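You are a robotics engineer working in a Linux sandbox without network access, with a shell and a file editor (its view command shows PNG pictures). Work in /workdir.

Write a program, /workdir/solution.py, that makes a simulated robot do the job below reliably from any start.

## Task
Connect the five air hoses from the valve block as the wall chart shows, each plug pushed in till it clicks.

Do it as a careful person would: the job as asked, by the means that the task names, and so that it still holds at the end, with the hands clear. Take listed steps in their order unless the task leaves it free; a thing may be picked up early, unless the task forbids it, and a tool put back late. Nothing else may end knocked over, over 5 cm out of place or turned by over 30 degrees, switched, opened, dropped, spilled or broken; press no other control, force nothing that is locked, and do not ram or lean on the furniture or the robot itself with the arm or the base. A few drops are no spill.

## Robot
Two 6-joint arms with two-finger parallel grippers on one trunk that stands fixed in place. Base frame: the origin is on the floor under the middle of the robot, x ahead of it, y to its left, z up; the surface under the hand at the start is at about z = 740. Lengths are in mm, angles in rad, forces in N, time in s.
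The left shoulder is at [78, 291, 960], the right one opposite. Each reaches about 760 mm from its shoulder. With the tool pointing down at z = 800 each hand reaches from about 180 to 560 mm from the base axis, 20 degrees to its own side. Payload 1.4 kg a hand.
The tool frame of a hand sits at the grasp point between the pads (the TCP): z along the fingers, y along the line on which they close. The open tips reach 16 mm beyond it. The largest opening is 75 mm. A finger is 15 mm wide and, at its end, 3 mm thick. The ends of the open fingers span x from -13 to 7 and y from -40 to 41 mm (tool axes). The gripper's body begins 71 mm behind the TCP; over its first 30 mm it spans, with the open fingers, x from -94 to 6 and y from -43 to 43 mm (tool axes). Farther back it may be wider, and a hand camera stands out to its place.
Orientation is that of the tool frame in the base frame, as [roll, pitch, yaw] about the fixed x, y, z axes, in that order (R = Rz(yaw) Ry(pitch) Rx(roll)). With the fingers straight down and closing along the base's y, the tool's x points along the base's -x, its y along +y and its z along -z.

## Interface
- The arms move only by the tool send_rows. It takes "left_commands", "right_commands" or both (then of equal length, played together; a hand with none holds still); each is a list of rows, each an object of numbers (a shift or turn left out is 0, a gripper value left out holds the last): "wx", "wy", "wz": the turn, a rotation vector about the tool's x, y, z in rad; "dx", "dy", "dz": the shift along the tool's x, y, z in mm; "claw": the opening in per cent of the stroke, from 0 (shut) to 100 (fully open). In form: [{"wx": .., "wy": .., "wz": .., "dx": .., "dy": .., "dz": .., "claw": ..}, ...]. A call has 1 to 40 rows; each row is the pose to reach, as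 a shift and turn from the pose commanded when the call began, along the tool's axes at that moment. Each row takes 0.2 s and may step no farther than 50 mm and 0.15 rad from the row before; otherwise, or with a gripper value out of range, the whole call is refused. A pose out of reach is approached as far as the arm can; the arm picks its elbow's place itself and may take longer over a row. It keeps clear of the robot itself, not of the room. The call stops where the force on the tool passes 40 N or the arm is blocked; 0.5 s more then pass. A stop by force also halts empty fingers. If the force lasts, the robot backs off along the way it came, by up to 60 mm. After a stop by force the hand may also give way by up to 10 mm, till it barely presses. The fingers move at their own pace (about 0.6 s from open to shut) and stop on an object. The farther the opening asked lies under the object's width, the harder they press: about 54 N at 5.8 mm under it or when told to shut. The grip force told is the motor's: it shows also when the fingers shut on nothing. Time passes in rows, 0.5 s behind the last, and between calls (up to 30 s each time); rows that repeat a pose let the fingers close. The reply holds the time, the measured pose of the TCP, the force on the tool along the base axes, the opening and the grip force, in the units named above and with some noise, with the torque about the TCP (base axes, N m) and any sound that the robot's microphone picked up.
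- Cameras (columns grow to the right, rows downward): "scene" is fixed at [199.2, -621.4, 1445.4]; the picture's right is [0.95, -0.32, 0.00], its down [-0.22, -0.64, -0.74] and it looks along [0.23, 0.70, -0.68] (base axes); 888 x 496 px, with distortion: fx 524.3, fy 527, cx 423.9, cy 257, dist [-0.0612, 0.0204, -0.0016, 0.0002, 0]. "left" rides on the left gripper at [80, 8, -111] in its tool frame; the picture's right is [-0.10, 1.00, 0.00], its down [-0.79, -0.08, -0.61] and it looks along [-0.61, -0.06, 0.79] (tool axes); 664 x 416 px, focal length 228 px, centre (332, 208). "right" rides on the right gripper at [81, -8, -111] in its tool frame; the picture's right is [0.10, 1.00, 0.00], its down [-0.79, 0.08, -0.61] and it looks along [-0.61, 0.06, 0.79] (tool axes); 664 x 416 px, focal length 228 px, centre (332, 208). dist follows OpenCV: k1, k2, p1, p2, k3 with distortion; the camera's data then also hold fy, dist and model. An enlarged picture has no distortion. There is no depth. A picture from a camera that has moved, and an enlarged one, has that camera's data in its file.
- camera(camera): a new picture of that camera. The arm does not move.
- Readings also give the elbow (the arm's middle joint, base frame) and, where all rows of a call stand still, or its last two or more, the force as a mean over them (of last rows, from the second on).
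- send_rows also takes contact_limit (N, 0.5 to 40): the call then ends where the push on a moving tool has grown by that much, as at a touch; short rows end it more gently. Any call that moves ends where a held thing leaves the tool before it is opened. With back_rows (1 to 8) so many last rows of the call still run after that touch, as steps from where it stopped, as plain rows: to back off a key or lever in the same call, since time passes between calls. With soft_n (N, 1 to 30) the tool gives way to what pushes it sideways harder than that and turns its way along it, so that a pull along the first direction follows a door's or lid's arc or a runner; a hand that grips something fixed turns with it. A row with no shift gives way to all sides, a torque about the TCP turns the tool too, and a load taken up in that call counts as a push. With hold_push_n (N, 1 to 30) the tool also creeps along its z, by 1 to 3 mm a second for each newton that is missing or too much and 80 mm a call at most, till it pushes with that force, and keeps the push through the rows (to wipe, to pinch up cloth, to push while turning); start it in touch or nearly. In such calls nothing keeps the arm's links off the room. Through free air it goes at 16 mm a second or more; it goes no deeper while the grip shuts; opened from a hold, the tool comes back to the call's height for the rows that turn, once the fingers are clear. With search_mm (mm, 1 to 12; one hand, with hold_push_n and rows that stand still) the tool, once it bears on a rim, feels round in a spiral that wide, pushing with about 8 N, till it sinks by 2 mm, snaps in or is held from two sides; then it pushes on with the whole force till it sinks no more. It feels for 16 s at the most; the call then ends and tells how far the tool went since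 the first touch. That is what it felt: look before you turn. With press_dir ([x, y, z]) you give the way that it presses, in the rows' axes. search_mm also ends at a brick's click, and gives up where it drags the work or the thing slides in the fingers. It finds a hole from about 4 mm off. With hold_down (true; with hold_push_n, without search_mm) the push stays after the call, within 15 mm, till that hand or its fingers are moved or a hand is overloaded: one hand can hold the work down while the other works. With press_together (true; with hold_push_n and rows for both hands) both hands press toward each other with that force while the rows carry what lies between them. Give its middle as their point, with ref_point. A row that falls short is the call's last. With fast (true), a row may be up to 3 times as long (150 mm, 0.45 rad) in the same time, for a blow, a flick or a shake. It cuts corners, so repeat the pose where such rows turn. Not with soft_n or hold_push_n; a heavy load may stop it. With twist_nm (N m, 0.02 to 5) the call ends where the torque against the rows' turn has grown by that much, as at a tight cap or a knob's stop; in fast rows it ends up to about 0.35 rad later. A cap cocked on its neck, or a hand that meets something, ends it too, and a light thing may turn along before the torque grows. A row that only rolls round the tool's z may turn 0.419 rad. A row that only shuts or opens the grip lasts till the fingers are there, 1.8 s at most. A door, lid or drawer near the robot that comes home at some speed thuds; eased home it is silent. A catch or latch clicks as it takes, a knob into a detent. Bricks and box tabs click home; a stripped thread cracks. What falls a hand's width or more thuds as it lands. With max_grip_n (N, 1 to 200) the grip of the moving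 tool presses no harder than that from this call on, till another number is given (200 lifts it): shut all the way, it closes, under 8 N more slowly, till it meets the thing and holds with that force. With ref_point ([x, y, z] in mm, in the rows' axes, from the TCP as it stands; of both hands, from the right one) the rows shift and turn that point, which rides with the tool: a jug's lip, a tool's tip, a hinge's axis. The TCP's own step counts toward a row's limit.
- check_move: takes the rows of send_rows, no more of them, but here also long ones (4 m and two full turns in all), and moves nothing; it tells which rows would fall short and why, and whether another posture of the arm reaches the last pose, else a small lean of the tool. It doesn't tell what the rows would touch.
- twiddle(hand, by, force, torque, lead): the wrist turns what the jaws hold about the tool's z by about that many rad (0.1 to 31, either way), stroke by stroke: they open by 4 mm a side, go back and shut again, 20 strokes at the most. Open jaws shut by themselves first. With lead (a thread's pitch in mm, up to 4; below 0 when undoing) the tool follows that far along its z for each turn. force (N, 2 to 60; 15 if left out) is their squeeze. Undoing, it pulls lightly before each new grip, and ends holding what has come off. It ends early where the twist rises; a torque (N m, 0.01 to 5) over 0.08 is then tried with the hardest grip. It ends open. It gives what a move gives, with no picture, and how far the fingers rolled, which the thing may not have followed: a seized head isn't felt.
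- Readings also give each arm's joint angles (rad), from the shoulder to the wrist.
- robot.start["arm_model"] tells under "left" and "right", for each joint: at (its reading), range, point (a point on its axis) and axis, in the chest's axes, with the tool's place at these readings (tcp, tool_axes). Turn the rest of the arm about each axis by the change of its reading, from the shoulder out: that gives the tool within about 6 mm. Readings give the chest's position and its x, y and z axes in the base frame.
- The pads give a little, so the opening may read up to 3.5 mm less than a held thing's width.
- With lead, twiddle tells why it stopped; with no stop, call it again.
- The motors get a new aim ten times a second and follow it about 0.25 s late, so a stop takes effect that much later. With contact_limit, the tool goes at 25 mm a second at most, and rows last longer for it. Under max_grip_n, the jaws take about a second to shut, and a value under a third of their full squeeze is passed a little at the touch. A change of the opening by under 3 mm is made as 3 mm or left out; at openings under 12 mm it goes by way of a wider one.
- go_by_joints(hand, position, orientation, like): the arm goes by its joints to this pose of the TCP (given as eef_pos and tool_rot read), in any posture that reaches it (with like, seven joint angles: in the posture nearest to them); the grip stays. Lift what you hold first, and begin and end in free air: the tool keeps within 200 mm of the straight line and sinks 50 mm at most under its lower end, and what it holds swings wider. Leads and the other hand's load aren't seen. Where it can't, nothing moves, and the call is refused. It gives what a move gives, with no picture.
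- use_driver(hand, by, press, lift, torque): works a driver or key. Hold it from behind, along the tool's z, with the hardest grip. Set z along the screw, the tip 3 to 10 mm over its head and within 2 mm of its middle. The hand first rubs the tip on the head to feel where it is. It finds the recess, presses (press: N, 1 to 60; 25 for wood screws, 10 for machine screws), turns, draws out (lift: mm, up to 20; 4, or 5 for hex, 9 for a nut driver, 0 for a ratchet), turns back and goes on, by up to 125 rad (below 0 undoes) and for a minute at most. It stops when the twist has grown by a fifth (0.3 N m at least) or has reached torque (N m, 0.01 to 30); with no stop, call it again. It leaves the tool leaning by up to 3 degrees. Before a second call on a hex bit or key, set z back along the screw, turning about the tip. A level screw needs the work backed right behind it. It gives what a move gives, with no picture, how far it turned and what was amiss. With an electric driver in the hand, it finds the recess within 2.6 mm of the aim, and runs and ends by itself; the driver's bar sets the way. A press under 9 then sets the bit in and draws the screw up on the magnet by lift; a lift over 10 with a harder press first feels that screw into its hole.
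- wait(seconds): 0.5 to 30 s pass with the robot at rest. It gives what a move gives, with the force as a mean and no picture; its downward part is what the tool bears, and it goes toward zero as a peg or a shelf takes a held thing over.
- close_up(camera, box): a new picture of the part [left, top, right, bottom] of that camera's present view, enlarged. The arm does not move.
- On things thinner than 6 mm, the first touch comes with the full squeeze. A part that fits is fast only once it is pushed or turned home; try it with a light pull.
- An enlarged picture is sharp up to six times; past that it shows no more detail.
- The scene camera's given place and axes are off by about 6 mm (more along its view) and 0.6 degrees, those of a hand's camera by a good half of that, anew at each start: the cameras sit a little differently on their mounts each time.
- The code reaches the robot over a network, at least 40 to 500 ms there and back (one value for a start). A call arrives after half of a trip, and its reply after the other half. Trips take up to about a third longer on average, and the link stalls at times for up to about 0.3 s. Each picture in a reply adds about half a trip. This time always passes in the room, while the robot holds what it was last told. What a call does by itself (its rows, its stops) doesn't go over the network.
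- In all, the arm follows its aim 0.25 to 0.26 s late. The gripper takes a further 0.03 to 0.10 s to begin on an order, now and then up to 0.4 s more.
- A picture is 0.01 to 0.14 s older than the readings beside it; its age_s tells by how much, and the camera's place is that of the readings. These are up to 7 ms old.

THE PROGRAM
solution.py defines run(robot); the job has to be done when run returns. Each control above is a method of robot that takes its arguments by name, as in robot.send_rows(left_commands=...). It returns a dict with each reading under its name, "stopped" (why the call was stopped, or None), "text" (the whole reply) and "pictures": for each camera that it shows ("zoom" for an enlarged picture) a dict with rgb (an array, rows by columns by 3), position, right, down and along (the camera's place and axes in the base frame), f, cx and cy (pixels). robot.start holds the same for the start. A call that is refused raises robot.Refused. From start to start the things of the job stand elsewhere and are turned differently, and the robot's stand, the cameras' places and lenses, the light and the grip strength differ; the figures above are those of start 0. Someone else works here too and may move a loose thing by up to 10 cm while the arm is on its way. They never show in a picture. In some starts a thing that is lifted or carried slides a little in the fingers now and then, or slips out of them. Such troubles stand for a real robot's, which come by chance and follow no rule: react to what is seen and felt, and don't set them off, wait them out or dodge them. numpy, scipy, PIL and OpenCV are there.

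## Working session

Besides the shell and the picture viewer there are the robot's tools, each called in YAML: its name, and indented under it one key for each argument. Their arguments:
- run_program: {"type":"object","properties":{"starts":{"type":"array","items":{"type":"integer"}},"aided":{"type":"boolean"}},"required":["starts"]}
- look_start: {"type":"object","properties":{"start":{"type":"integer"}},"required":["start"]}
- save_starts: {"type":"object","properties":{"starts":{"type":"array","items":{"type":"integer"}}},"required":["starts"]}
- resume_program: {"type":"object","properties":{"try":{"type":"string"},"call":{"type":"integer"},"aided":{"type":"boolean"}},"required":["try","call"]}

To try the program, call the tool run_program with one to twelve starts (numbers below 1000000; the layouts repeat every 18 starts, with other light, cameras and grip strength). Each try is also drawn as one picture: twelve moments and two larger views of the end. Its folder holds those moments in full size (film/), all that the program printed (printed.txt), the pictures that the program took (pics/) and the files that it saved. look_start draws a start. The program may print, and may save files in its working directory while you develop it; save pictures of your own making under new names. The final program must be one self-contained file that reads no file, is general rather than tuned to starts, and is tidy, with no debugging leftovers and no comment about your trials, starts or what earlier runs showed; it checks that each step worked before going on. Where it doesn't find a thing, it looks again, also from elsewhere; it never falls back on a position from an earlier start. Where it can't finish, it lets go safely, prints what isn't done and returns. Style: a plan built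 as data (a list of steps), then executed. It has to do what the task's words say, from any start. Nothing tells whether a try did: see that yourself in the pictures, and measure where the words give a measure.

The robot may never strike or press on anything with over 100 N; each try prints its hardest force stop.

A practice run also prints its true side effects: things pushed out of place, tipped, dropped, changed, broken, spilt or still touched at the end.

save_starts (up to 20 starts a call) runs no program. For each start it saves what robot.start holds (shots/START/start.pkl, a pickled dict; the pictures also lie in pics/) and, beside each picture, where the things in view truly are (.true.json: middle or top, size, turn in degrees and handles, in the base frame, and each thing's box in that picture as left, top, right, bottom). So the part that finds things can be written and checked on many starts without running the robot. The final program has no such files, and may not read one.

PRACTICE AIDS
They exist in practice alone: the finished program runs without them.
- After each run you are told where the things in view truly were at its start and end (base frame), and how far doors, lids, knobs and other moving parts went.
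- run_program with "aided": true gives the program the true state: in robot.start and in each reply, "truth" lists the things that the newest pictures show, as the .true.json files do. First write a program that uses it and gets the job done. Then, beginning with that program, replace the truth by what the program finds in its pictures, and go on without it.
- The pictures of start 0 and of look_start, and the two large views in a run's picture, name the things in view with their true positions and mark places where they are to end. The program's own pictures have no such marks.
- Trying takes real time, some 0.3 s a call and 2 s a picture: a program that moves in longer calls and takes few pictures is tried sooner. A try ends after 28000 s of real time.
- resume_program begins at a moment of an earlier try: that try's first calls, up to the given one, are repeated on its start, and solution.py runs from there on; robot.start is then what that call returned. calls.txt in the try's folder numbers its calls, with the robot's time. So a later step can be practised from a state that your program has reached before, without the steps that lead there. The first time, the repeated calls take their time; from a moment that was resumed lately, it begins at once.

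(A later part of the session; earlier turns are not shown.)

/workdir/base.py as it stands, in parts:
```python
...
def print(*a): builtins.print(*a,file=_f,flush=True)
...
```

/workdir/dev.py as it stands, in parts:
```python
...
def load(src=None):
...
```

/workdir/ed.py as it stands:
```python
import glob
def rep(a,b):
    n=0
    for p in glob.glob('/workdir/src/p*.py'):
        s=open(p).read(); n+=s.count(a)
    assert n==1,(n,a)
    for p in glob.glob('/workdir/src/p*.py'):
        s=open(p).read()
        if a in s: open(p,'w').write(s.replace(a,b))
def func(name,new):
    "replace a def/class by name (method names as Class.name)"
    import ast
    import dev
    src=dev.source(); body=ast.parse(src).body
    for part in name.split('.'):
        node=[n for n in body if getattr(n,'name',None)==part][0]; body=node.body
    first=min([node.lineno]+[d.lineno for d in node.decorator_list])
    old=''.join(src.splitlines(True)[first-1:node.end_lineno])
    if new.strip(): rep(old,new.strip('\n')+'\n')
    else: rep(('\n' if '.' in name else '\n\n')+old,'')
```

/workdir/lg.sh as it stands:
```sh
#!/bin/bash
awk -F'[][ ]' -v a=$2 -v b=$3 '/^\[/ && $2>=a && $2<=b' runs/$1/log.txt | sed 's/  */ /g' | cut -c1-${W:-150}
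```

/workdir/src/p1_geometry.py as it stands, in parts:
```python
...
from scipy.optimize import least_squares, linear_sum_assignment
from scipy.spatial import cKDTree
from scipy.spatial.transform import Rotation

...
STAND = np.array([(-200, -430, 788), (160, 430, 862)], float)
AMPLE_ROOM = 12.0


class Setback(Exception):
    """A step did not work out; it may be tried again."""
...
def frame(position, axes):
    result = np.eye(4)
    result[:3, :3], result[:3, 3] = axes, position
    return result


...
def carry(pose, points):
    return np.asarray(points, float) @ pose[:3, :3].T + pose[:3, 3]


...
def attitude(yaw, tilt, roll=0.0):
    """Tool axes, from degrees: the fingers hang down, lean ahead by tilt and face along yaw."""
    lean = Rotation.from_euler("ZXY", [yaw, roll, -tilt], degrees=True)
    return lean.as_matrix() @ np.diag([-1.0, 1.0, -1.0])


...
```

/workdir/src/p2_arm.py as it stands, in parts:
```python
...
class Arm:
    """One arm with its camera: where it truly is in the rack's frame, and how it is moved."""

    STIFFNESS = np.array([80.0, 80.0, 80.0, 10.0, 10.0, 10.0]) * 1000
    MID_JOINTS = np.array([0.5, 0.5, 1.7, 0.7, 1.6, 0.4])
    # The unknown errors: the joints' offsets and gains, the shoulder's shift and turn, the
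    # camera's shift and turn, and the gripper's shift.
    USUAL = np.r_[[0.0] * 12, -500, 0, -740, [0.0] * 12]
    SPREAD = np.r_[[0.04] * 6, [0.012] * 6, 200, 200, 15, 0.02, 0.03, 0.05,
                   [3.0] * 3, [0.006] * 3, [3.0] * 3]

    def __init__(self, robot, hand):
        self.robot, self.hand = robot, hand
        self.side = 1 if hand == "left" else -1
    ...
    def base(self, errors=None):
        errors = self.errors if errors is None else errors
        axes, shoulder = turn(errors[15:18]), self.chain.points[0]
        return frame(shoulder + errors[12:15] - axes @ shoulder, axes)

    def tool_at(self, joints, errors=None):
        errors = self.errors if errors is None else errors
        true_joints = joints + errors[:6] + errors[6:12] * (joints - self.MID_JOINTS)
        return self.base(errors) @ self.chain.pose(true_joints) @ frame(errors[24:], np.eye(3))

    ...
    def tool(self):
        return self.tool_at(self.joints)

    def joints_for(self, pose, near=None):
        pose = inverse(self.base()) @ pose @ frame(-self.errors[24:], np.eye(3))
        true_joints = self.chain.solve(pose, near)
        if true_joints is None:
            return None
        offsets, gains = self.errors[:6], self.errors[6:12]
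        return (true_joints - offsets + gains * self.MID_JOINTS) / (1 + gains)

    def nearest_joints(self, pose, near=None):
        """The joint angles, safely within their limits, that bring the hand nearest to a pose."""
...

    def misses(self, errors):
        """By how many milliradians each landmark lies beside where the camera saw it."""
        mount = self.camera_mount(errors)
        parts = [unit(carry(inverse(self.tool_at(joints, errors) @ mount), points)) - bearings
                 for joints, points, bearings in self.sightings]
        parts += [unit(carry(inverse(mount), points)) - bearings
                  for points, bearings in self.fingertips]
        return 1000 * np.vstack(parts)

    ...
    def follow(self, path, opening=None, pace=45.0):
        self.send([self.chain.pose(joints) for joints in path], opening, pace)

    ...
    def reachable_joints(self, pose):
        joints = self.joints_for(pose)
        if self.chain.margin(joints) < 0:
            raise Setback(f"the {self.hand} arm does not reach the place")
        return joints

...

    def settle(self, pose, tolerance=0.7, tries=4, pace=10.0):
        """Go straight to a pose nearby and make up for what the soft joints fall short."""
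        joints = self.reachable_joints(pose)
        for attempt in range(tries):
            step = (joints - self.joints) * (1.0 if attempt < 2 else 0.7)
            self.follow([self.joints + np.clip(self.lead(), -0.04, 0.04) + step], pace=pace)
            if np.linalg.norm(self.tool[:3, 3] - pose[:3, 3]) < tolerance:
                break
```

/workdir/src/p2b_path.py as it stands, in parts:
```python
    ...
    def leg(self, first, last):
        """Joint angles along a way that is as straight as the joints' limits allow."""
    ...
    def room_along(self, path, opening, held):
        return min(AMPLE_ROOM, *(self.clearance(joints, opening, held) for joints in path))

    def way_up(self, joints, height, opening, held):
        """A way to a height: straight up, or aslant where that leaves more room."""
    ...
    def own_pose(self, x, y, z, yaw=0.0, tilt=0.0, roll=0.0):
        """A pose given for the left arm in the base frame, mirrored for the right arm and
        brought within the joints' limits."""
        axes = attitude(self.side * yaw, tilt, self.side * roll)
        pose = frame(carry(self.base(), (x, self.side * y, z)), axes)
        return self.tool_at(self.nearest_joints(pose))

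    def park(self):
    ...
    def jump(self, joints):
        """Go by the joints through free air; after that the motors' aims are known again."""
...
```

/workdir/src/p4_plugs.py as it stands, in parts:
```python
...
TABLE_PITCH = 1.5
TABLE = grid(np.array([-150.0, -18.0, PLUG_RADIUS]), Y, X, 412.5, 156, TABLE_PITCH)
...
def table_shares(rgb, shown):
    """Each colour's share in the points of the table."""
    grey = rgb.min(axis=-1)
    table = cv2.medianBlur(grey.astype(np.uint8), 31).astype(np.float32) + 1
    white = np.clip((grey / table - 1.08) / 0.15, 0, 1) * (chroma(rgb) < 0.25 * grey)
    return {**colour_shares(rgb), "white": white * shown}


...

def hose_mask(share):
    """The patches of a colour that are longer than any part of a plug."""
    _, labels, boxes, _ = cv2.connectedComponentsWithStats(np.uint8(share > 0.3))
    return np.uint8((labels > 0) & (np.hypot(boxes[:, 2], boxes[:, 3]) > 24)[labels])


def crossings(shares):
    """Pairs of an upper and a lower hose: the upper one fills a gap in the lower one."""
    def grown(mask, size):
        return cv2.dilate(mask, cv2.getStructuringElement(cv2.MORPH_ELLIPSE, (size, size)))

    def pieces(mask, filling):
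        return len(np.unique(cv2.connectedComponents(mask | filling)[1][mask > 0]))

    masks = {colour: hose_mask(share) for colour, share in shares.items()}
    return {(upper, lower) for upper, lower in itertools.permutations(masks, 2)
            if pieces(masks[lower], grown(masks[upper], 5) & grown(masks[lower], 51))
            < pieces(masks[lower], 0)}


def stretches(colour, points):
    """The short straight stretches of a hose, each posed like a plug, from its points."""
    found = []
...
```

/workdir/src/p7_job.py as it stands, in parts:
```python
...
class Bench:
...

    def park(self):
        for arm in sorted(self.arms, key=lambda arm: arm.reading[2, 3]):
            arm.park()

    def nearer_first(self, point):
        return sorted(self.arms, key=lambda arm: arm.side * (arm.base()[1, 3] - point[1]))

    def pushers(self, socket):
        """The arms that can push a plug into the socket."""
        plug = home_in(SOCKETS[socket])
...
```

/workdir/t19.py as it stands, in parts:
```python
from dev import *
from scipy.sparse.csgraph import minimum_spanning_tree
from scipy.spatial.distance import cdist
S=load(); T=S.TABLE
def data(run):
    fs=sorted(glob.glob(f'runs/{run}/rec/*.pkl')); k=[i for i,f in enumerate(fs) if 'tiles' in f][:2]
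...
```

View /workdir/v/t.png

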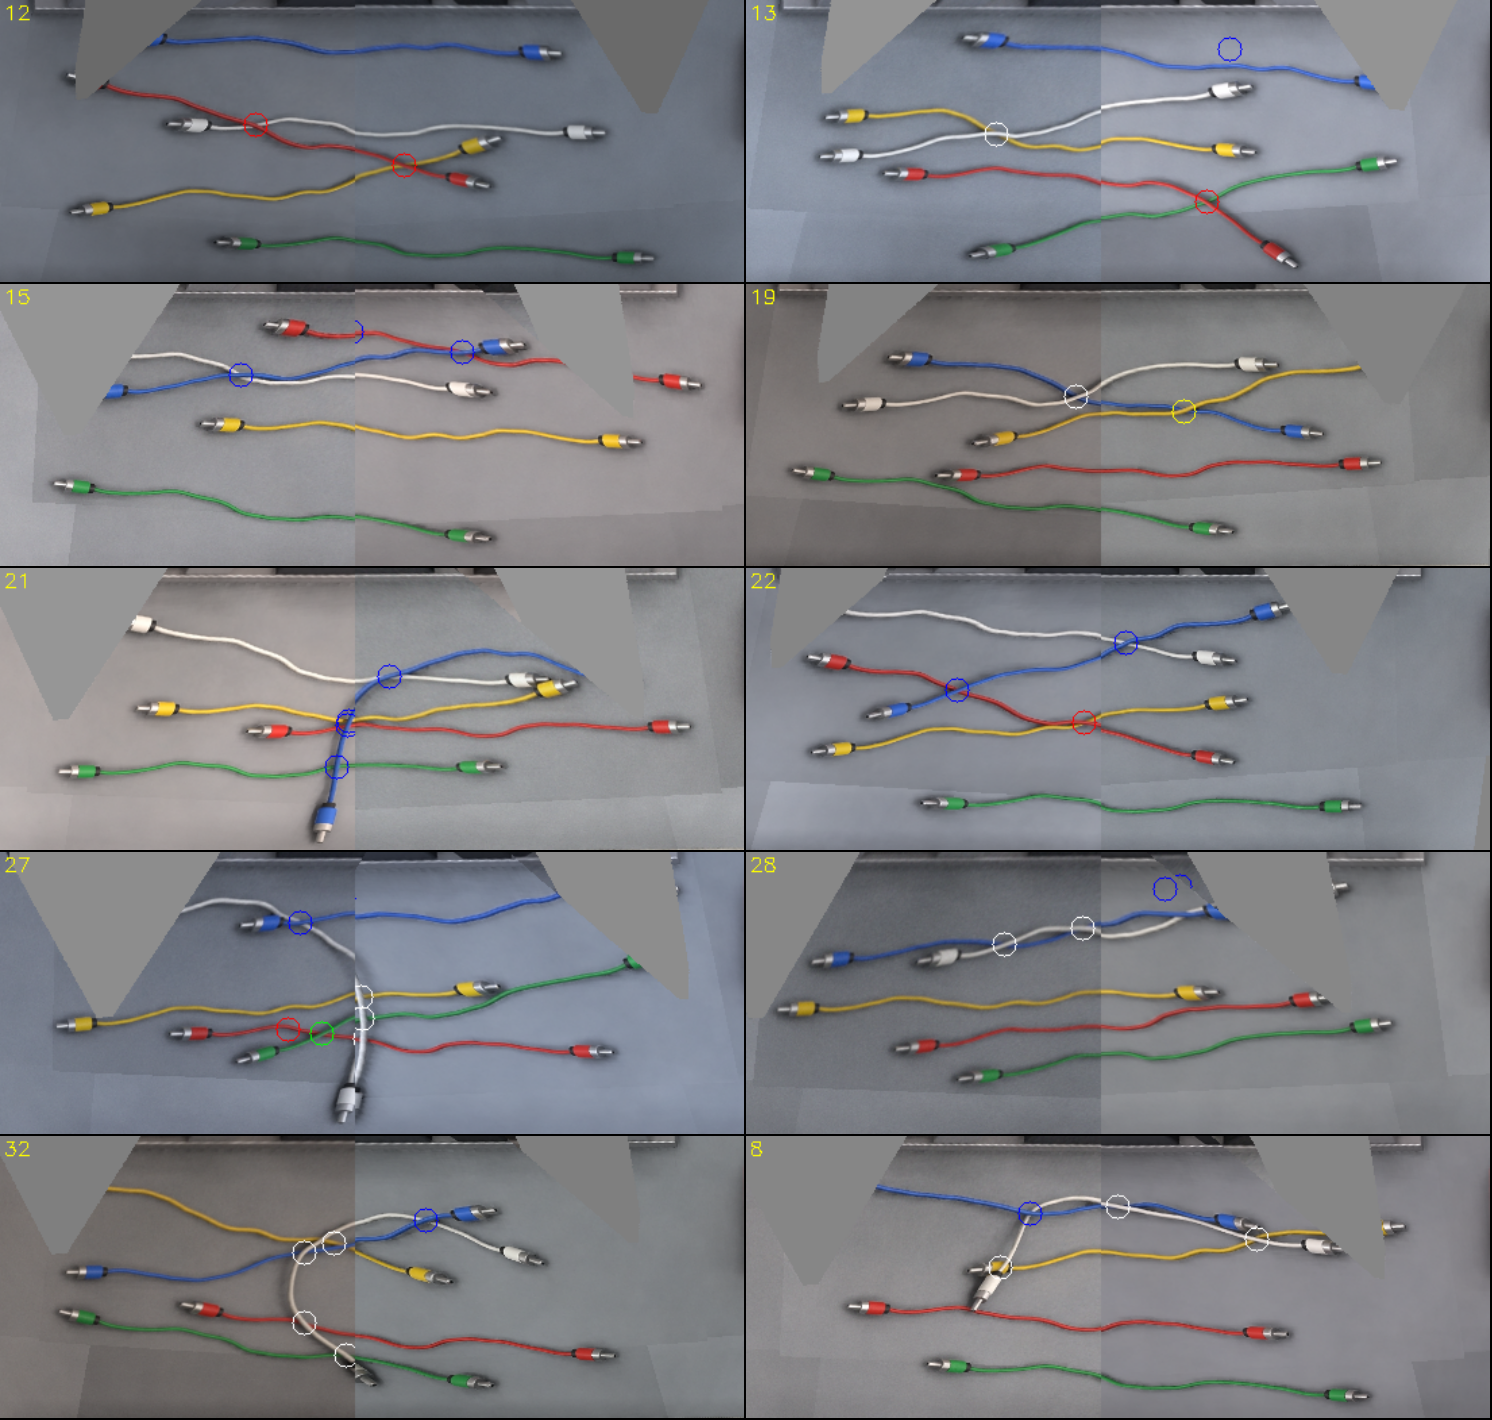

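```bash
cd /workdir && cat ps.py; python ps.py runs/029_* | head -40; grep -l STOPPED runs/02[2-9]*/log.txt; grep -h -B1 STOPPED runs/02[2-9]*/log.txt | cut -c1-200 | head -40
```

```text
import re,sys,collections
n=collections.Counter()
for d in sys.argv[1:]:
    cur=None
    for l in open(d+'/log.txt'):
        if m:=re.search(r'STEP (\w+) (\d)',l): step=m[1]+m[2]
        if m:=re.search(r'TAKE (\w)',l): hand=m[1]; cur=[]; 
        if m:=re.search(r'held (.*)',l): held=m[1]
        if m:=re.match(r'\[(\d+).* push (\S+) depth (\S+) (\S+)',l):
            cur.append((float(m[2]),float(m[3]),m[4]!='None'))
            if cur[-1][0]<0:
                ck=[c[0] for c in cur if c[2]]; n[(step,ck[0] if ck else 0)]+=1
                if ck!=[21.5]: print(d[5:],m[1],step,hand,' '.join('%g:%g%s'%(f,z,'*'*c) for f,z,c in cur),'|',held)
print(sorted(n.items()))
029_start12 316 white8 r 12:4.9 21.5:6.1 23:10.3* -9:10.7 | heel s 8.4 depth 7.5 y -0.0 tilt 30.6 skew -0.1 w 12.2
029_start12 381 yellow7 r 12:5.4 21.5:7 23:10.9* -9:11.6 | heel s 7.4 depth 6.8 y -0.0 tilt 29.5 skew 0.2 w 11.9
029_start15 318 white6 r 12.5:4.2 21.5:5.7 23:9.8* -9:9.7 | heel s 9.7 depth 5.8 y -0.0 tilt 31.7 skew 0.1 w 12.2
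029_start15 519 green4 l 12.5:-7 21.5:-3.3 23:-1.6 26:-12.4 -13.5:-13.1 | heel s 9.1 depth 7.1 y -0.1 tilt 29.7 skew 0.1 w 12.2
029_start21 156 blue0 l 12:7 21.5:8.1 23:12.1* -9:12.3 | heel s 5.9 depth 3.1 y -0.4 tilt 34.6 skew -2.1 w 12.2
029_start21 226 white8 r 13:4.9 21.5:5.9 23:5 26:10.3* -9:10 | heel s 7.9 depth 6.3 y -0.0 tilt 31.0 skew -0.1 w 11.8
029_start21 254 green4 l 12:5.3 21.5:6.4 23:11* -9:11 | heel s 9.8 depth 7.2 y 0.1 tilt 30.7 skew 0.6 w 12.2
029_start22 430 yellow7 r 12:4.6 21.5:5.9 23:10.1* -9:10.2 | heel s 9.2 depth 8.0 y -0.0 tilt 30.6 skew -0.0 w 12.0
029_start27 182 blue3 l 12:4.9 21.5:6.7 23:10.4* -9:9.8 | heel s 3.9 depth 5.6 y -0.1 tilt 30.1 skew -0.1 w 12.0
029_start28 468 red1 l 12:6.2 21.5:7.6 23:11.7* -9:11.5 | heel s 7.2 depth 6.6 y -0.1 tilt 29.1 skew 0.1 w 12.0
029_start32 334 blue0 l 12:4.2 21.5:5.2 23:10.4* -9:10.6 | heel s 8.1 depth 6.6 y -0.1 tilt 29.1 skew 0.3 w 12.0
029_start8 868 white8 r 13:4.3 21.5:6 23:9.8* -9:10.1 | heel s 12.3 depth 9.3 y 0.1 tilt 35.8 skew 0.1 w 12.2
[(('blue0', 21.5), 9), (('blue0', 23.0), 2), (('blue3', 21.5), 9), (('blue3', 23.0), 1), (('green4', 0), 1), (('green4', 21.5), 9), (('green4', 23.0), 1), (('green9', 21.5), 10), (('red1', 21.5), 9), (('red1', 23.0), 1), (('red5', 21.5), 10), (('white6', 21.5), 9), (('white6', 23.0), 1), (('white8', 21.5), 7), (('white8', 23.0), 2), (('white8', 26.0), 1), (('yellow2', 21.5), 10), (('yellow7', 21.5), 8), (('yellow7', 23.0), 2)]
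runs/022_start0/log.txt
runs/022_start14/log.txt
runs/022_start16/log.txt
runs/022_start4/log.txt
runs/022_start8/log.txt
runs/025_start0/log.txt
runs/025_start9/log.txt
runs/026_start8/log.txt
runs/029_start12/log.txt
runs/029_start15/log.txt
runs/029_start21/log.txt
runs/029_start22/log.txt
[266 479] TAKE left yellow [-135.  345.    7.] yaw 84 (30, 0, 0, False)
[267 489]    reply send_rows ['stopped in row 20 (left hand): the force on the tool passed its limit at 40 N (the readings are from after the stop); the commanded pose is now the measured one'] STOPPE
--
[180 286]   push 21.5 depth 6.5 None
[181 289]    reply send_rows ['heard: snap', 'stopped in row 10 (left hand): the arm was blocked; the commanded pose is now the measured one'] STOPPED
--
[149 233]   push 21.5 depth 4.4 None
[150 236]    reply send_rows ['heard: snap', 'stopped in row 10 (right hand): the arm was blocked; the commanded pose is now the measured one'] STOPPED
--
[321 518]     r 1 [-248.78  102.59   90.95] lead [  51.  227.   67. -289.  -43.  -38.] w 33.1 F [0.0, 0.0, -1.1]
[322 520]    reply send_rows ["stopped in row 2 (right hand): the arm was blocked (arm near the robot's body); the commanded pose is now the measured one"] STOPPED
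--
[348 549]     r 1 [-247.98  109.57   80.28] lead [  49.  258.   59. -295.  -13.  -21.] w 33.1 F [0.5, -0.5, 1.1]
[349 550]    reply send_rows ["stopped in row 2 (right hand): the arm was blocked (arm near the robot's body); the commanded pose is now the measured one"] STOPPED
--
[178 260]   push 21.5 depth 6.2 None
[179 263]    reply send_rows ['heard: snap', 'stopped in row 9 (right hand): the arm was blocked; the commanded pose is now the measured one'] STOPPED
--
[279 455]     r 3 [-106.21  123.31   53.8 ] lead [-2. 38.  8. 37.  5.  0.] w 21.0 F [-4.7, -5.3, 4.6]
[280 456]    reply send_rows ['stopped in row 2 (right hand): the force on the tool passed its limit at 40 N (the readings are from after the stop); the commanded pose is now the measured one'] STOPPE
--
[281 457]     r 1 [-118.9   110.08   31.23] lead [  2.  -0.  17. -10.   1.  -1.] w 23.9 F [-7.1, -8.2, -0.3]
[282 459]    reply send_rows ['stopped in row 5 (right hand): the force on the tool passed its limit at 40 N (the readings are from after the stop); the commanded pose is now the measured one'] STOPPE
--
[134 219]   held heel s 10.6 depth 6.8 y -0.1 tilt 30.1 skew -0.1 w 12.0
[135 223]    reply send_rows ['stopped in row 10 (left hand): the arm was blocked; the commanded pose is now the measured one'] STOPPED
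--
[135 223]   push 21.5 depth 4.1 None
[136 226]    reply send_rows ['heard: snap', 'stopped in row 9 (left hand): the arm was blocked; the commanded pose is now the measured one'] STOPPED
--
[339 555]   fit 107 red [-192.89  193.09    6.65] [ 0.1   0.99 -0.01] q 0.51 off [0.36 2.39 0.23]
[340 558]    reply send_rows ['stopped in row 1 (left hand): the force on the tool passed its limit at 40 N (the readings are from after the stop); the commanded pose is now the measured one'] STOPPED
--
[475 807]   push 23.0 depth 7.7 None
[476 810]    reply send_rows ['stopped in row 11 (left hand): the arm was blocked; the commanded pose is now the measured one'] STOPPED
--
[523 894]   push 23.0 depth 7.8 None
[524 897]    reply send_rows ['stopped in row 10 (left hand): the arm was blocked; the commanded pose is now the measured one'] STOPPED
--
[36 410]     l 1 [-102.36  -45.09   17.31] lead [  1.  11.   6. -10.   6.   2.] w 1.9 F [-0.6, 0.4, 1.4]
```

```bash
cd /workdir && ./lg.sh 029_start12 118 165 | head -70
```

```text
[118 124] r 5 [ -50.7 -193.63 52.11] lead [ 1. -3. -18. 20. 0. 2.] w 12.2 F [0.4, 1.1, -0.7]
[119 124] fit 30 blue [ -50.94 -203.48 41.69] [-0.04 -1. 0. ] q 0.50 off [0.01 0.67 0.31]
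[119 124] held heel s 7.9 depth 6.4 y -0.0 tilt 29.7 skew -0.7 w 12.2
[120 128] r 14 [-51.07 33.17 56.69] lead [ 7. 12. -6. 2. -3. -0.] w 12.2 F [1.6, -0.1, 2.9]
[121 128] fit 31 blue [-41.09 33.24 46.35] [ 1. -0.01 0. ] q 0.46 off [0.07 0. 0.02]
[121 128] held heel s 7.8 depth 6.5 y -0.0 tilt 29.9 skew -0.8 w 12.2
[121 128] hole [ 0. 1.13 -0.16] tip [-11.49 -3.02 4.47]
[121 128] miss [ 0. -3.51 0.22] []
[122 131] r 10 [-38.1 34.85 53.67] lead [-10. 4. -4. -45. 3. -4.] w 12.2 F [1.5, 2.7, 0.8]
[123 131] fit 32 blue [-28.21 34.84 43.24] [1. 0.01 0. ] q 0.48 off [-0.02 0.04 -0.02]
[123 131] held heel s 7.9 depth 6.4 y 0.0 tilt 29.8 skew -0.2 w 12.2
[123 131] hole [ 0. -1.15 1.03] tip [ 1.39 -0.99 1.24]
[123 131] miss [-0. 0.08 0.75] []
[124 134] r 11 [-33.53 35.04 53.41] lead [ -3. 5. -14. 16. -5. 3.] w 12.2 F [0.9, 0.8, -1.3]
[124 134] push 12.0 depth 6.1 None
[125 134] fit 33 blue [-23.52 35.16 43.06] [1. 0. 0.01] q 0.48 off [ 0.02 0.03 -0.02]
[125 134] held heel s 7.8 depth 6.4 y 0.1 tilt 29.9 skew -0.2 w 12.2
[126 139] reply send_rows ['heard: snap'] 
[126 139] r 15 [-28.41 35.81 53.75] lead [-3. -2. 3. -2. -6. -2.] w 12.2 F [5.9, 4.1, -1.1]
[126 139] push 21.5 depth 11.1 snap
[127 141] r 9 [-27.92 34.51 54. ] lead [ 1. 3. -7. 7. -7. -4.] w 12.2 F [4.2, 5.0, -0.7]
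[127 141] push -9.0 depth 11.7 None
[128 143] r 1 [-28.02 35.31 53.69] lead [-1. 2. -5. 7. -6. -3.] w 24.0 F [0.6, 0.0, -0.3]
[129 144] r 4 [-29.64 33.11 81.59] lead [ 1. -4. -7. 1. -1. -0.] w 24.0 F [-2.2, -1.9, -1.7]
[129 144] DONE blue 3
[129 144] STEP blue 0 attempt 0
[130 148] r 15 [-218.31 -387.32 228.49] lead [ -6. 18. -14. 1. -6. -4.] w 24.0 F [-3.4, 2.1, -2.1]
[131 148] table 34
[132 148] table 35
[133 148] fit 36 white [ 4.38 349.54 6.85] [-0.12 -0.99 0.01] q 0.28 off [2.88 0.04 0.2 ]
[134 148] fit 37 blue [-43.84 208.12 6.07] [-0.6 -0.74 0.3 ] q 0.23 off [-4.84 1.12 -0.58]
[135 148] fit 38 blue [-15.58 92.77 6.63] [ 0.78 0.62 -0.07] q 0.23 off [ 5.42 -4.73 -0.02]
[136 148] fit 39 blue [-47.18 200.45 6.82] [-0.14 -0.99 -0. ] q 0.18 off [-5.18 5.45 0.17]
[137 148] fit 40 blue [-12.38 49.9 6.71] [ 0.36 0.93 -0. ] q 0.23 off [-1.88 0.4 0.06]
[138 148] fit 41 blue [-56.57 175.15 6.58] [-0.2 -0.98 -0.01] q 0.18 off [-4.07 7.15 -0.07]
[139 148] fit 42 blue [-46.86 6.7 6.24] [ 0.63 -0.78 -0.02] q 0.26 off [ 1.14 3.7 -0.41]
[140 148] fit 43 blue [-9.06 24.45 6.59] [ 0.07 -1. 0.01] q 0.24 off [ 16.44 -10.05 -0.06]
[141 148] fit 44 blue [-69.6 143.65 6.61] [-0.27 -0.96 -0. ] q 0.17 off [-6.6 -0.35 -0.04]
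[142 158] l 7 [-163.71 298.54 189.12] lead [ 3. 7. -9. 1. 10. 4.] w 75.1 F [-1.0, 1.1, -1.3]
[143 158] table 45
[144 158] fit 46 blue [-36.11 237.94 9.65] [ 0.19 0.98 -0.05] q 0.59 off [-1.61 0.94 3. ]
[145 162] l 7 [-193.32 487.01 225.81] lead [ -8. 10. -21. 17. -8. -8.] w 75.1 F [-2.1, -1.4, 0.3]
[145 162] TAKE left blue [-36. 238. 7.] yaw 79 (30, -7, 0, False)
[146 168] l 25 [-43.01 227.41 51.14] lead [ -5. 4. 9. -15. 3. -1.] w 19.4 F [-2.6, 0.1, 1.2]
[147 168] fit 47 blue [-33.12 236.07 7.99] [ 0.16 0.99 -0.01] q 0.56 off [ 2.99 -1.86 1.34]
[148 170] l 2 [-38.7 228.45 33.85] lead [-4. 8. -2. -4. 2. 3.] w 19.4 F [-6.8, 2.5, 1.5]
[149 170] l 1 [-36.72 227.54 35.18] lead [-3. 12. -6. 5. 1. 7.] w 19.4 F [-1.9, 0.5, 0.4]
[149 170] settle [ 1.05 -0.06 0.7 ] [-0.11 -0.36 -0.14]
[150 172] l 8 [-35.31 227.75 18.69] lead [-2. 13. 3. -9. 0. 4.] w 19.4 F [-3.2, 1.2, 2.4]
[151 173] l 1 [-35.4 227.27 18.6 ] lead [ -3. 13. 12. -23. -2. -0.] w 19.4 F [-1.5, 0.5, 3.3]
[151 173] settle [ 0.58 -0.04 2. ] [0.16 0.09 0.16]
[152 173] fit 48 blue [-33. 236.12 7.11] [0.15 0.99 0.01] q 0.49 off [0.12 0.05 0.12]
[153 175] l 1 [-35.5 227.47 18.27] lead [ -2. 14. 8. -18. -2. 1.] w 12.2 F [0.1, -0.4, 3.2]
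[154 177] l 6 [-37.2 227.11 52.73] lead [ -2. -16. 2. 1. 1. -0.] w 12.2 F [-0.5, 0.5, -1.5]
[155 177] fit 49 blue [-34.75 234.65 42.43] [0.17 0.99 0.02] q 0.56 off [-0.25 -1.28 1.12]
[155 177] held heel s 10.0 depth 6.4 y -0.1 tilt 29.5 skew -0.7 w 12.2
[156 182] l 18 [-48.07 297.88 56.23] lead [-5. 5. 9. -5. -2. -4.] w 12.2 F [1.2, -0.3, 3.0]
[157 182] fit 50 blue [-40.28 297.9 45.78] [1. 0.01 0.01] q 0.60 off [-0.02 0.01 -0.03]
[157 182] held heel s 10.0 depth 6.4 y -0.1 tilt 29.4 skew -0.3 w 12.2
[157 182] hole [ 0. 0.63 -0.1 ] tip [-10.69 -1.85 4.12]
[157 182] miss [ 0. -2.76 -0.13] []
[158 186] l 10 [-37.8 300.15 53.95] lead [ -4. 11. -15. -53. -2. -3.] w 12.2 F [-6.9, 1.2, 1.6]
[159 186] fit 51 blue [-30.22 300.14 43.37] [ 1. -0. 0.] q 0.59 off [ 0. -0.04 0.02]
[159 186] held heel s 9.9 depth 6.3 y -0.1 tilt 28.8 skew -0.5 w 12.2
[159 186] hole [0. 0.18 0.42] tip [-0.62 0.09 1.42]
[159 186] miss [ 0. -0.1 0.74] []
[160 190] l 11 [-32.26 300.3 54.3 ] lead [-1. -2. 5. -5. -4. -3.] w 12.2 F [-7.3, -0.4, 1.2]
[160 190] push 12.0 depth 4.9 None
[161 190] fit 52 blue [-24.7 300.4 43.67] [ 1. 0.01 -0.01] q 0.58 off [ 0.02 0.09 -0.03]
[161 190] held heel s 9.9 depth 6.3 y -0.0 tilt 29.2 skew -0.1 w 12.2
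```

```bash
cd /workdir && cat > t24.py <<'E'
import re,glob,collections,numpy as np
np.set_printoptions(precision=2,suppress=True,linewidth=200)
ent=[];hov=collections.defaultdict(list);low=collections.defaultdict(list);tips=[];blk=[];first=[];sl=[]
for f in glob.glob('runs/02[59]_*/log.txt'):
    L=open(f).read().splitlines(); st=None; last=None
    for i,l in enumerate(L):
        if 'TAKE' in l: st='hov'; fh=True
        if m:=re.search(r'fit \d+ (\w+) .* q (\S+)',l):
            if st=='hov': hov[m[1]].append(float(m[2])); st=None
            elif 'settle' in L[i-1]:
                low[m[1]].append(float(m[2])); blk.append(float(re.search(r'settle \[(.*?)\]',L[i-1])[1].split()[2]))
        if 'settle [' in l and (m:=re.search(r'lead \[(.*?)\]',L[i-1])): sl.append(np.abs(np.array(m[1].split(),float)))
        if m:=re.search(r'push (\S+) depth (\S+)',l):
            if float(m[1])==21.5: ent.append(last)
            last=float(m[2])
        if m:=re.search(r'hole .* tip \[(.*?)\]',l):
            t=np.array(m[1].split(),float)
            if fh: first.append((np.linalg.norm(t-(-12,0,2)),f[5:-8],l[:10],t)); fh=False
            else: tips.append(t)
P=[0,1,5,25,50,75,95,99,100]
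print('entry',np.sort(ent)[:10],max(ent))
for c in hov: print(c,np.sort(hov[c])[:16],np.median(hov[c]),'| low',np.sort(low[c])[:8],np.median(low[c]))
print('blocked',np.sort(blk)[-25:],np.median(blk))
print('tip',np.percentile(tips,P,axis=0).T)
print('lead',np.percentile(sl,[50,90,97],axis=0))
for x in sorted(first,key=lambda x:-x[0])[:8]: print(x)
E
python t24.py
```

```text
entry [-7.   2.6  2.6  2.9  3.   3.1  3.3  3.3  3.3  3.4] 7.8
blue [0.41 0.41 0.42 0.43 0.43 0.44 0.52 0.53 0.54 0.54 0.55 0.55 0.55 0.56 0.56 0.56] 0.57 | low [0.   0.   0.25 0.28 0.29 0.3  0.34 0.36] 0.51
white [0.   0.   0.   0.   0.   0.   0.   0.   0.26 0.29 0.29 0.29 0.29 0.3  0.31 0.31] 0.6 | low [0.  0.  0.  0.  0.  0.  0.  0.3] 0.52
yellow [0.42 0.43 0.55 0.55 0.57 0.59 0.59 0.59 0.59 0.59 0.59 0.6  0.6  0.6  0.6  0.6 ] 0.61 | low [0.19 0.38 0.4  0.43 0.44 0.46 0.48 0.49] 0.53
red [0.45 0.52 0.54 0.54 0.54 0.54 0.55 0.55 0.56 0.56 0.57 0.57 0.58 0.58 0.58 0.58] 0.59 | low [0.42 0.46 0.47 0.48 0.49 0.49 0.49 0.49] 0.52
green [0.44 0.45 0.48 0.48 0.48 0.48 0.48 0.49 0.49 0.5  0.51 0.52 0.52 0.53 0.53 0.54] 0.56 | low [0.29 0.36 0.38 0.39 0.4  0.41 0.43 0.44] 0.48
blocked [ 5.2   5.21  5.25  5.32  5.38  5.56  5.57  5.6   5.64  5.69  5.74  5.75  5.86  6.03  6.26  6.43  6.65  6.68 10.   10.2  10.93 11.1  13.64 13.98 14.6 ] 2.43
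tip [[-17.19  -7.14  -3.08  -1.29  -0.16   0.94   2.21   2.79   3.14]
 [-21.08 -14.04  -3.38  -1.62  -0.02   1.86   5.9   14.69  42.93]
 [ -7.5   -5.42  -3.05  -0.11   1.14   1.89   2.75   3.5    6.15]]
lead [[ 2.    9.    5.    6.    3.    3.  ]
 [ 5.   19.1  12.   22.    8.    7.  ]
 [ 8.   26.63 17.63 32.63 15.63  9.63]]
(np.float64(44.295737943960255), '029_start15', '[509 810] ', array([-20.22,  42.92,  -5.24]))
(np.float64(23.192630294988106), '029_start21', '[322 503] ', array([-11.67, -22.96,  -1.26]))
(np.float64(18.738817999009438), '029_start21', '[362 580] ', array([-15.99, -18.26,   0.66]))
(np.float64(16.914127231400386), '029_start8', '[857 1467]', array([-15.6 ,  16.51,   1.26]))
(np.float64(16.558565759147136), '029_start15', '[563 915] ', array([-16.26,  15.92,   0.39]))
(np.float64(13.044792064268407), '029_start27', '[542 891] ', array([-13.29,  12.57,   5.24]))
(np.float64(12.26931538432361), '029_start15', '[417 647] ', array([-11.48,  11.21,   6.96]))
(np.float64(10.575674919360939), '029_start21', '[214 310] ', array([-11.27,   9.96,   5.48]))
```

```bash
cd /workdir && cat > e5.py <<'E'
from ed import *
# ---- arm
rep("""    MID_JOINTS = np.array([0.5, 0.5, 1.7, 0.7, 1.6, 0.4])
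""","""    MOST_LEAD = np.array([0.015, 0.024, 0.02, 0.04, 0.04, 0.04])
    MID_JOINTS = np.array([0.5, 0.5, 1.7, 0.7, 1.6, 0.4])
""")
func('Arm.glide','''
    def lag_behind(self, joints, most):
        """How far the hand trails its aim; where that is more than the most, it gives in."""
        lag = np.linalg.norm(self.tool[:3, 3] - self.tool_at(joints)[:3, 3])
        if lag > most:
            self.follow([self.joints])
            raise Setback(f"something holds the {self.hand} hand back")
        return lag

    def haul(self, path, pace=25.0, most_lag=35.0):
        """Follow a way with a hose in tow, a little at a time in case it is caught."""
        for first in range(0, len(path), 2):
            part = path[first:first + 2]
            self.follow(part, pace=pace)
            self.lag_behind(part[-1], most_lag)
''')
func('Arm.settle','''
    def settle(self, pose, tolerance=0.7, tries=4, pace=10.0):
        """Go straight to a pose nearby and make up for what the soft joints fall short."""
        joints = self.reachable_joints(pose)
        for attempt in range(tries):
            step = (joints - self.joints) * (1.0 if attempt < 2 else 0.7)
            lead = np.clip(self.lead(), -self.MOST_LEAD, self.MOST_LEAD)
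            self.follow([self.joints + lead + step], pace=pace)
            if self.lag_behind(joints, 12.0) < tolerance:
                break
''')
rep('''    def misses(self, errors):''','''    def within_reach(self, pose):
        return self.tool_at(self.nearest_joints(pose))

    def misses(self, errors):''')
func('Arm.route','''
    def above(self, pose, opening):
        """The pose at travelling height from which the hand comes down to this one."""
        return self.tool_at(self.way_up(self.reachable_joints(pose), LEVELS[0], opening, None)[-1])

    def route(self, goal, opening, held, levels):
        """The lowest way up, across and down that leaves ample room, or else the clearest."""
        routes = {}
        for height in levels:
            up, down = (self.way_up(end, height, opening, held) for end in (self.joints, goal))
            across = self.leg(up[-1], down[-1])
            room = self.room_along([up[-1], *across], opening, held)
            routes.setdefault(room, up[1:] + across + down[-2::-1])
            if room == AMPLE_ROOM:
                break
        return routes[max(routes)]
''')
func('Arm.travel','''
    def travel(self, goal, opening=None, levels=LEVELS):
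        widest = self.opening if opening is None else max(opening, self.opening)
        self.follow(self.route(self.reachable_joints(goal), widest, None, levels), opening)

    def bring(self, held, goal):
        self.haul(self.route(self.reachable_joints(goal), self.opening, held, LEVELS))
''')
rep("""        pose = frame(carry(self.base(), (x, self.side * y, z)), axes)
        return self.tool_at(self.nearest_joints(pose))
""","""        return self.within_reach(frame(carry(self.base(), (x, self.side * y, z)), axes))
""")
func('Arm.park','''
    def park(self):
        """Rise clear of all hoses, and wait at the side with the table in view."""
        goal = self.within_reach(frame((-190, 390 * self.side, 260), attitude(0, -8, -8 * self.side)))
        if np.linalg.norm(self.tool[:3, 3] - goal[:3, 3]) > 25:
            self.travel(goal, levels=LEVELS[-2:])
        if not self.command_known:
            self.jump(self.joints_for(goal))
''')
rep("AMPLE_ROOM = 12.0\n","AMPLE_ROOM = 12.0\nLEVELS = (105, 140, 180, 220, 260)\n")
# ---- crossings
rep("from scipy.spatial import cKDTree\n","from scipy.sparse.csgraph import minimum_spanning_tree\nfrom scipy.spatial import cKDTree\nfrom scipy.spatial.distance import cdist\n")
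func('hose_mask','''
def long_patches(share, length):
    """A colour's share in those of its patches that are at least so long."""
    _, labels, boxes, _ = cv2.connectedComponentsWithStats(np.uint8(share > 0.3))
    return share * (labels > 0) * (TABLE_PITCH * np.hypot(*boxes[:, 2:4].T) > length)[labels]
''')
func('crossings','''
def crossings(shares):
    """Pairs of an upper and a lower hose: the upper one fills a gap in the lower one. Short white
    patches do not count, as any plug's metal nose makes one."""
    hoses = {colour: long_patches(share, 36.0) for colour, share in shares.items()}
    pairs = set()
    for lower, share in shares.items():
        cells = np.argwhere(hoses[lower] if lower == "white" else long_patches(share, 14.0))
        links = minimum_spanning_tree(TABLE_PITCH * cdist(cells, cells)).tocoo()
        for first, last, length in zip(cells[links.row], cells[links.col], links.data):
            if 3 < length < 50:
                gap = tuple(np.linspace(first, last, int(length) + 2).round().astype(int).T)
                pairs |= {(upper, lower) for upper, hose in hoses.items()
                          if upper != lower and hose[gap].sum() > 2.9}
    return pairs
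''')
E
python e5.py && cat > t25.py <<'E'
from dev import *
S=load()
for run,(plans,plugs) in pickle.load(open('v/x.pkl','rb')).items():
    t=time.time(); print(run[9:],*[' '.join(sorted(u[0]+'>'+l[0] for u,l in S.crossings(S.table_shares(*p))))+' |' for p in plans], '%.1f'%(time.time()-t))
print(S.crossings({c:np.zeros(S.TABLE.shape[:2],np.float32) for c in S.COLOURS}))
E
python t25.py
```

```text
12 r>w r>y | r>w r>y | 1.7
13 w>y | r>g w>y | 1.5
15 b>r b>w | b>r | 1.4
19 w>b y>b | w>b y>b | 1.2
21 b>g b>r b>w b>y | b>g b>r b>w b>y | 1.3
22 b>r r>y | b>r b>w r>y | 1.4
27 b>w g>r r>w w>g w>r w>y | g>r w>g w>r w>y | 1.6
28 w>b | w>b | 1.0
32 b>w b>y w>b w>g w>r w>y | b>w b>y w>b w>g w>r w>y | 1.7
8 b>w w>b w>y | w>b w>y | 1.3
set()
```

```bash
cd /workdir && grep -n "glide\|held=held\|def bring\|def haul\|def long_patches\|def above" src/*.py
```

```text
src/p2_arm.py:233:    def haul(self, path, pace=25.0, most_lag=35.0):
src/p2b_path.py:57:    def above(self, pose, opening):
src/p2b_path.py:77:    def bring(self, held, goal):
src/p4_plugs.py:227:def long_patches(share, length):
src/p6_hand.py:150:    arm.travel(hover_over(pose), held=held)
src/p6_hand.py:151:    arm.glide(shifted(pose, 2.0 * Z), pace=4.0)
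src/p6_hand.py:189:            arm.glide(pose, pace=8.0)
src/p6_hand.py:191:                arm.glide(shifted(pose, -20 * unit(way)))
src/p6_hand.py:228:    arm.travel(aimed(held, socket - 14 * X, roll), held=held)
```

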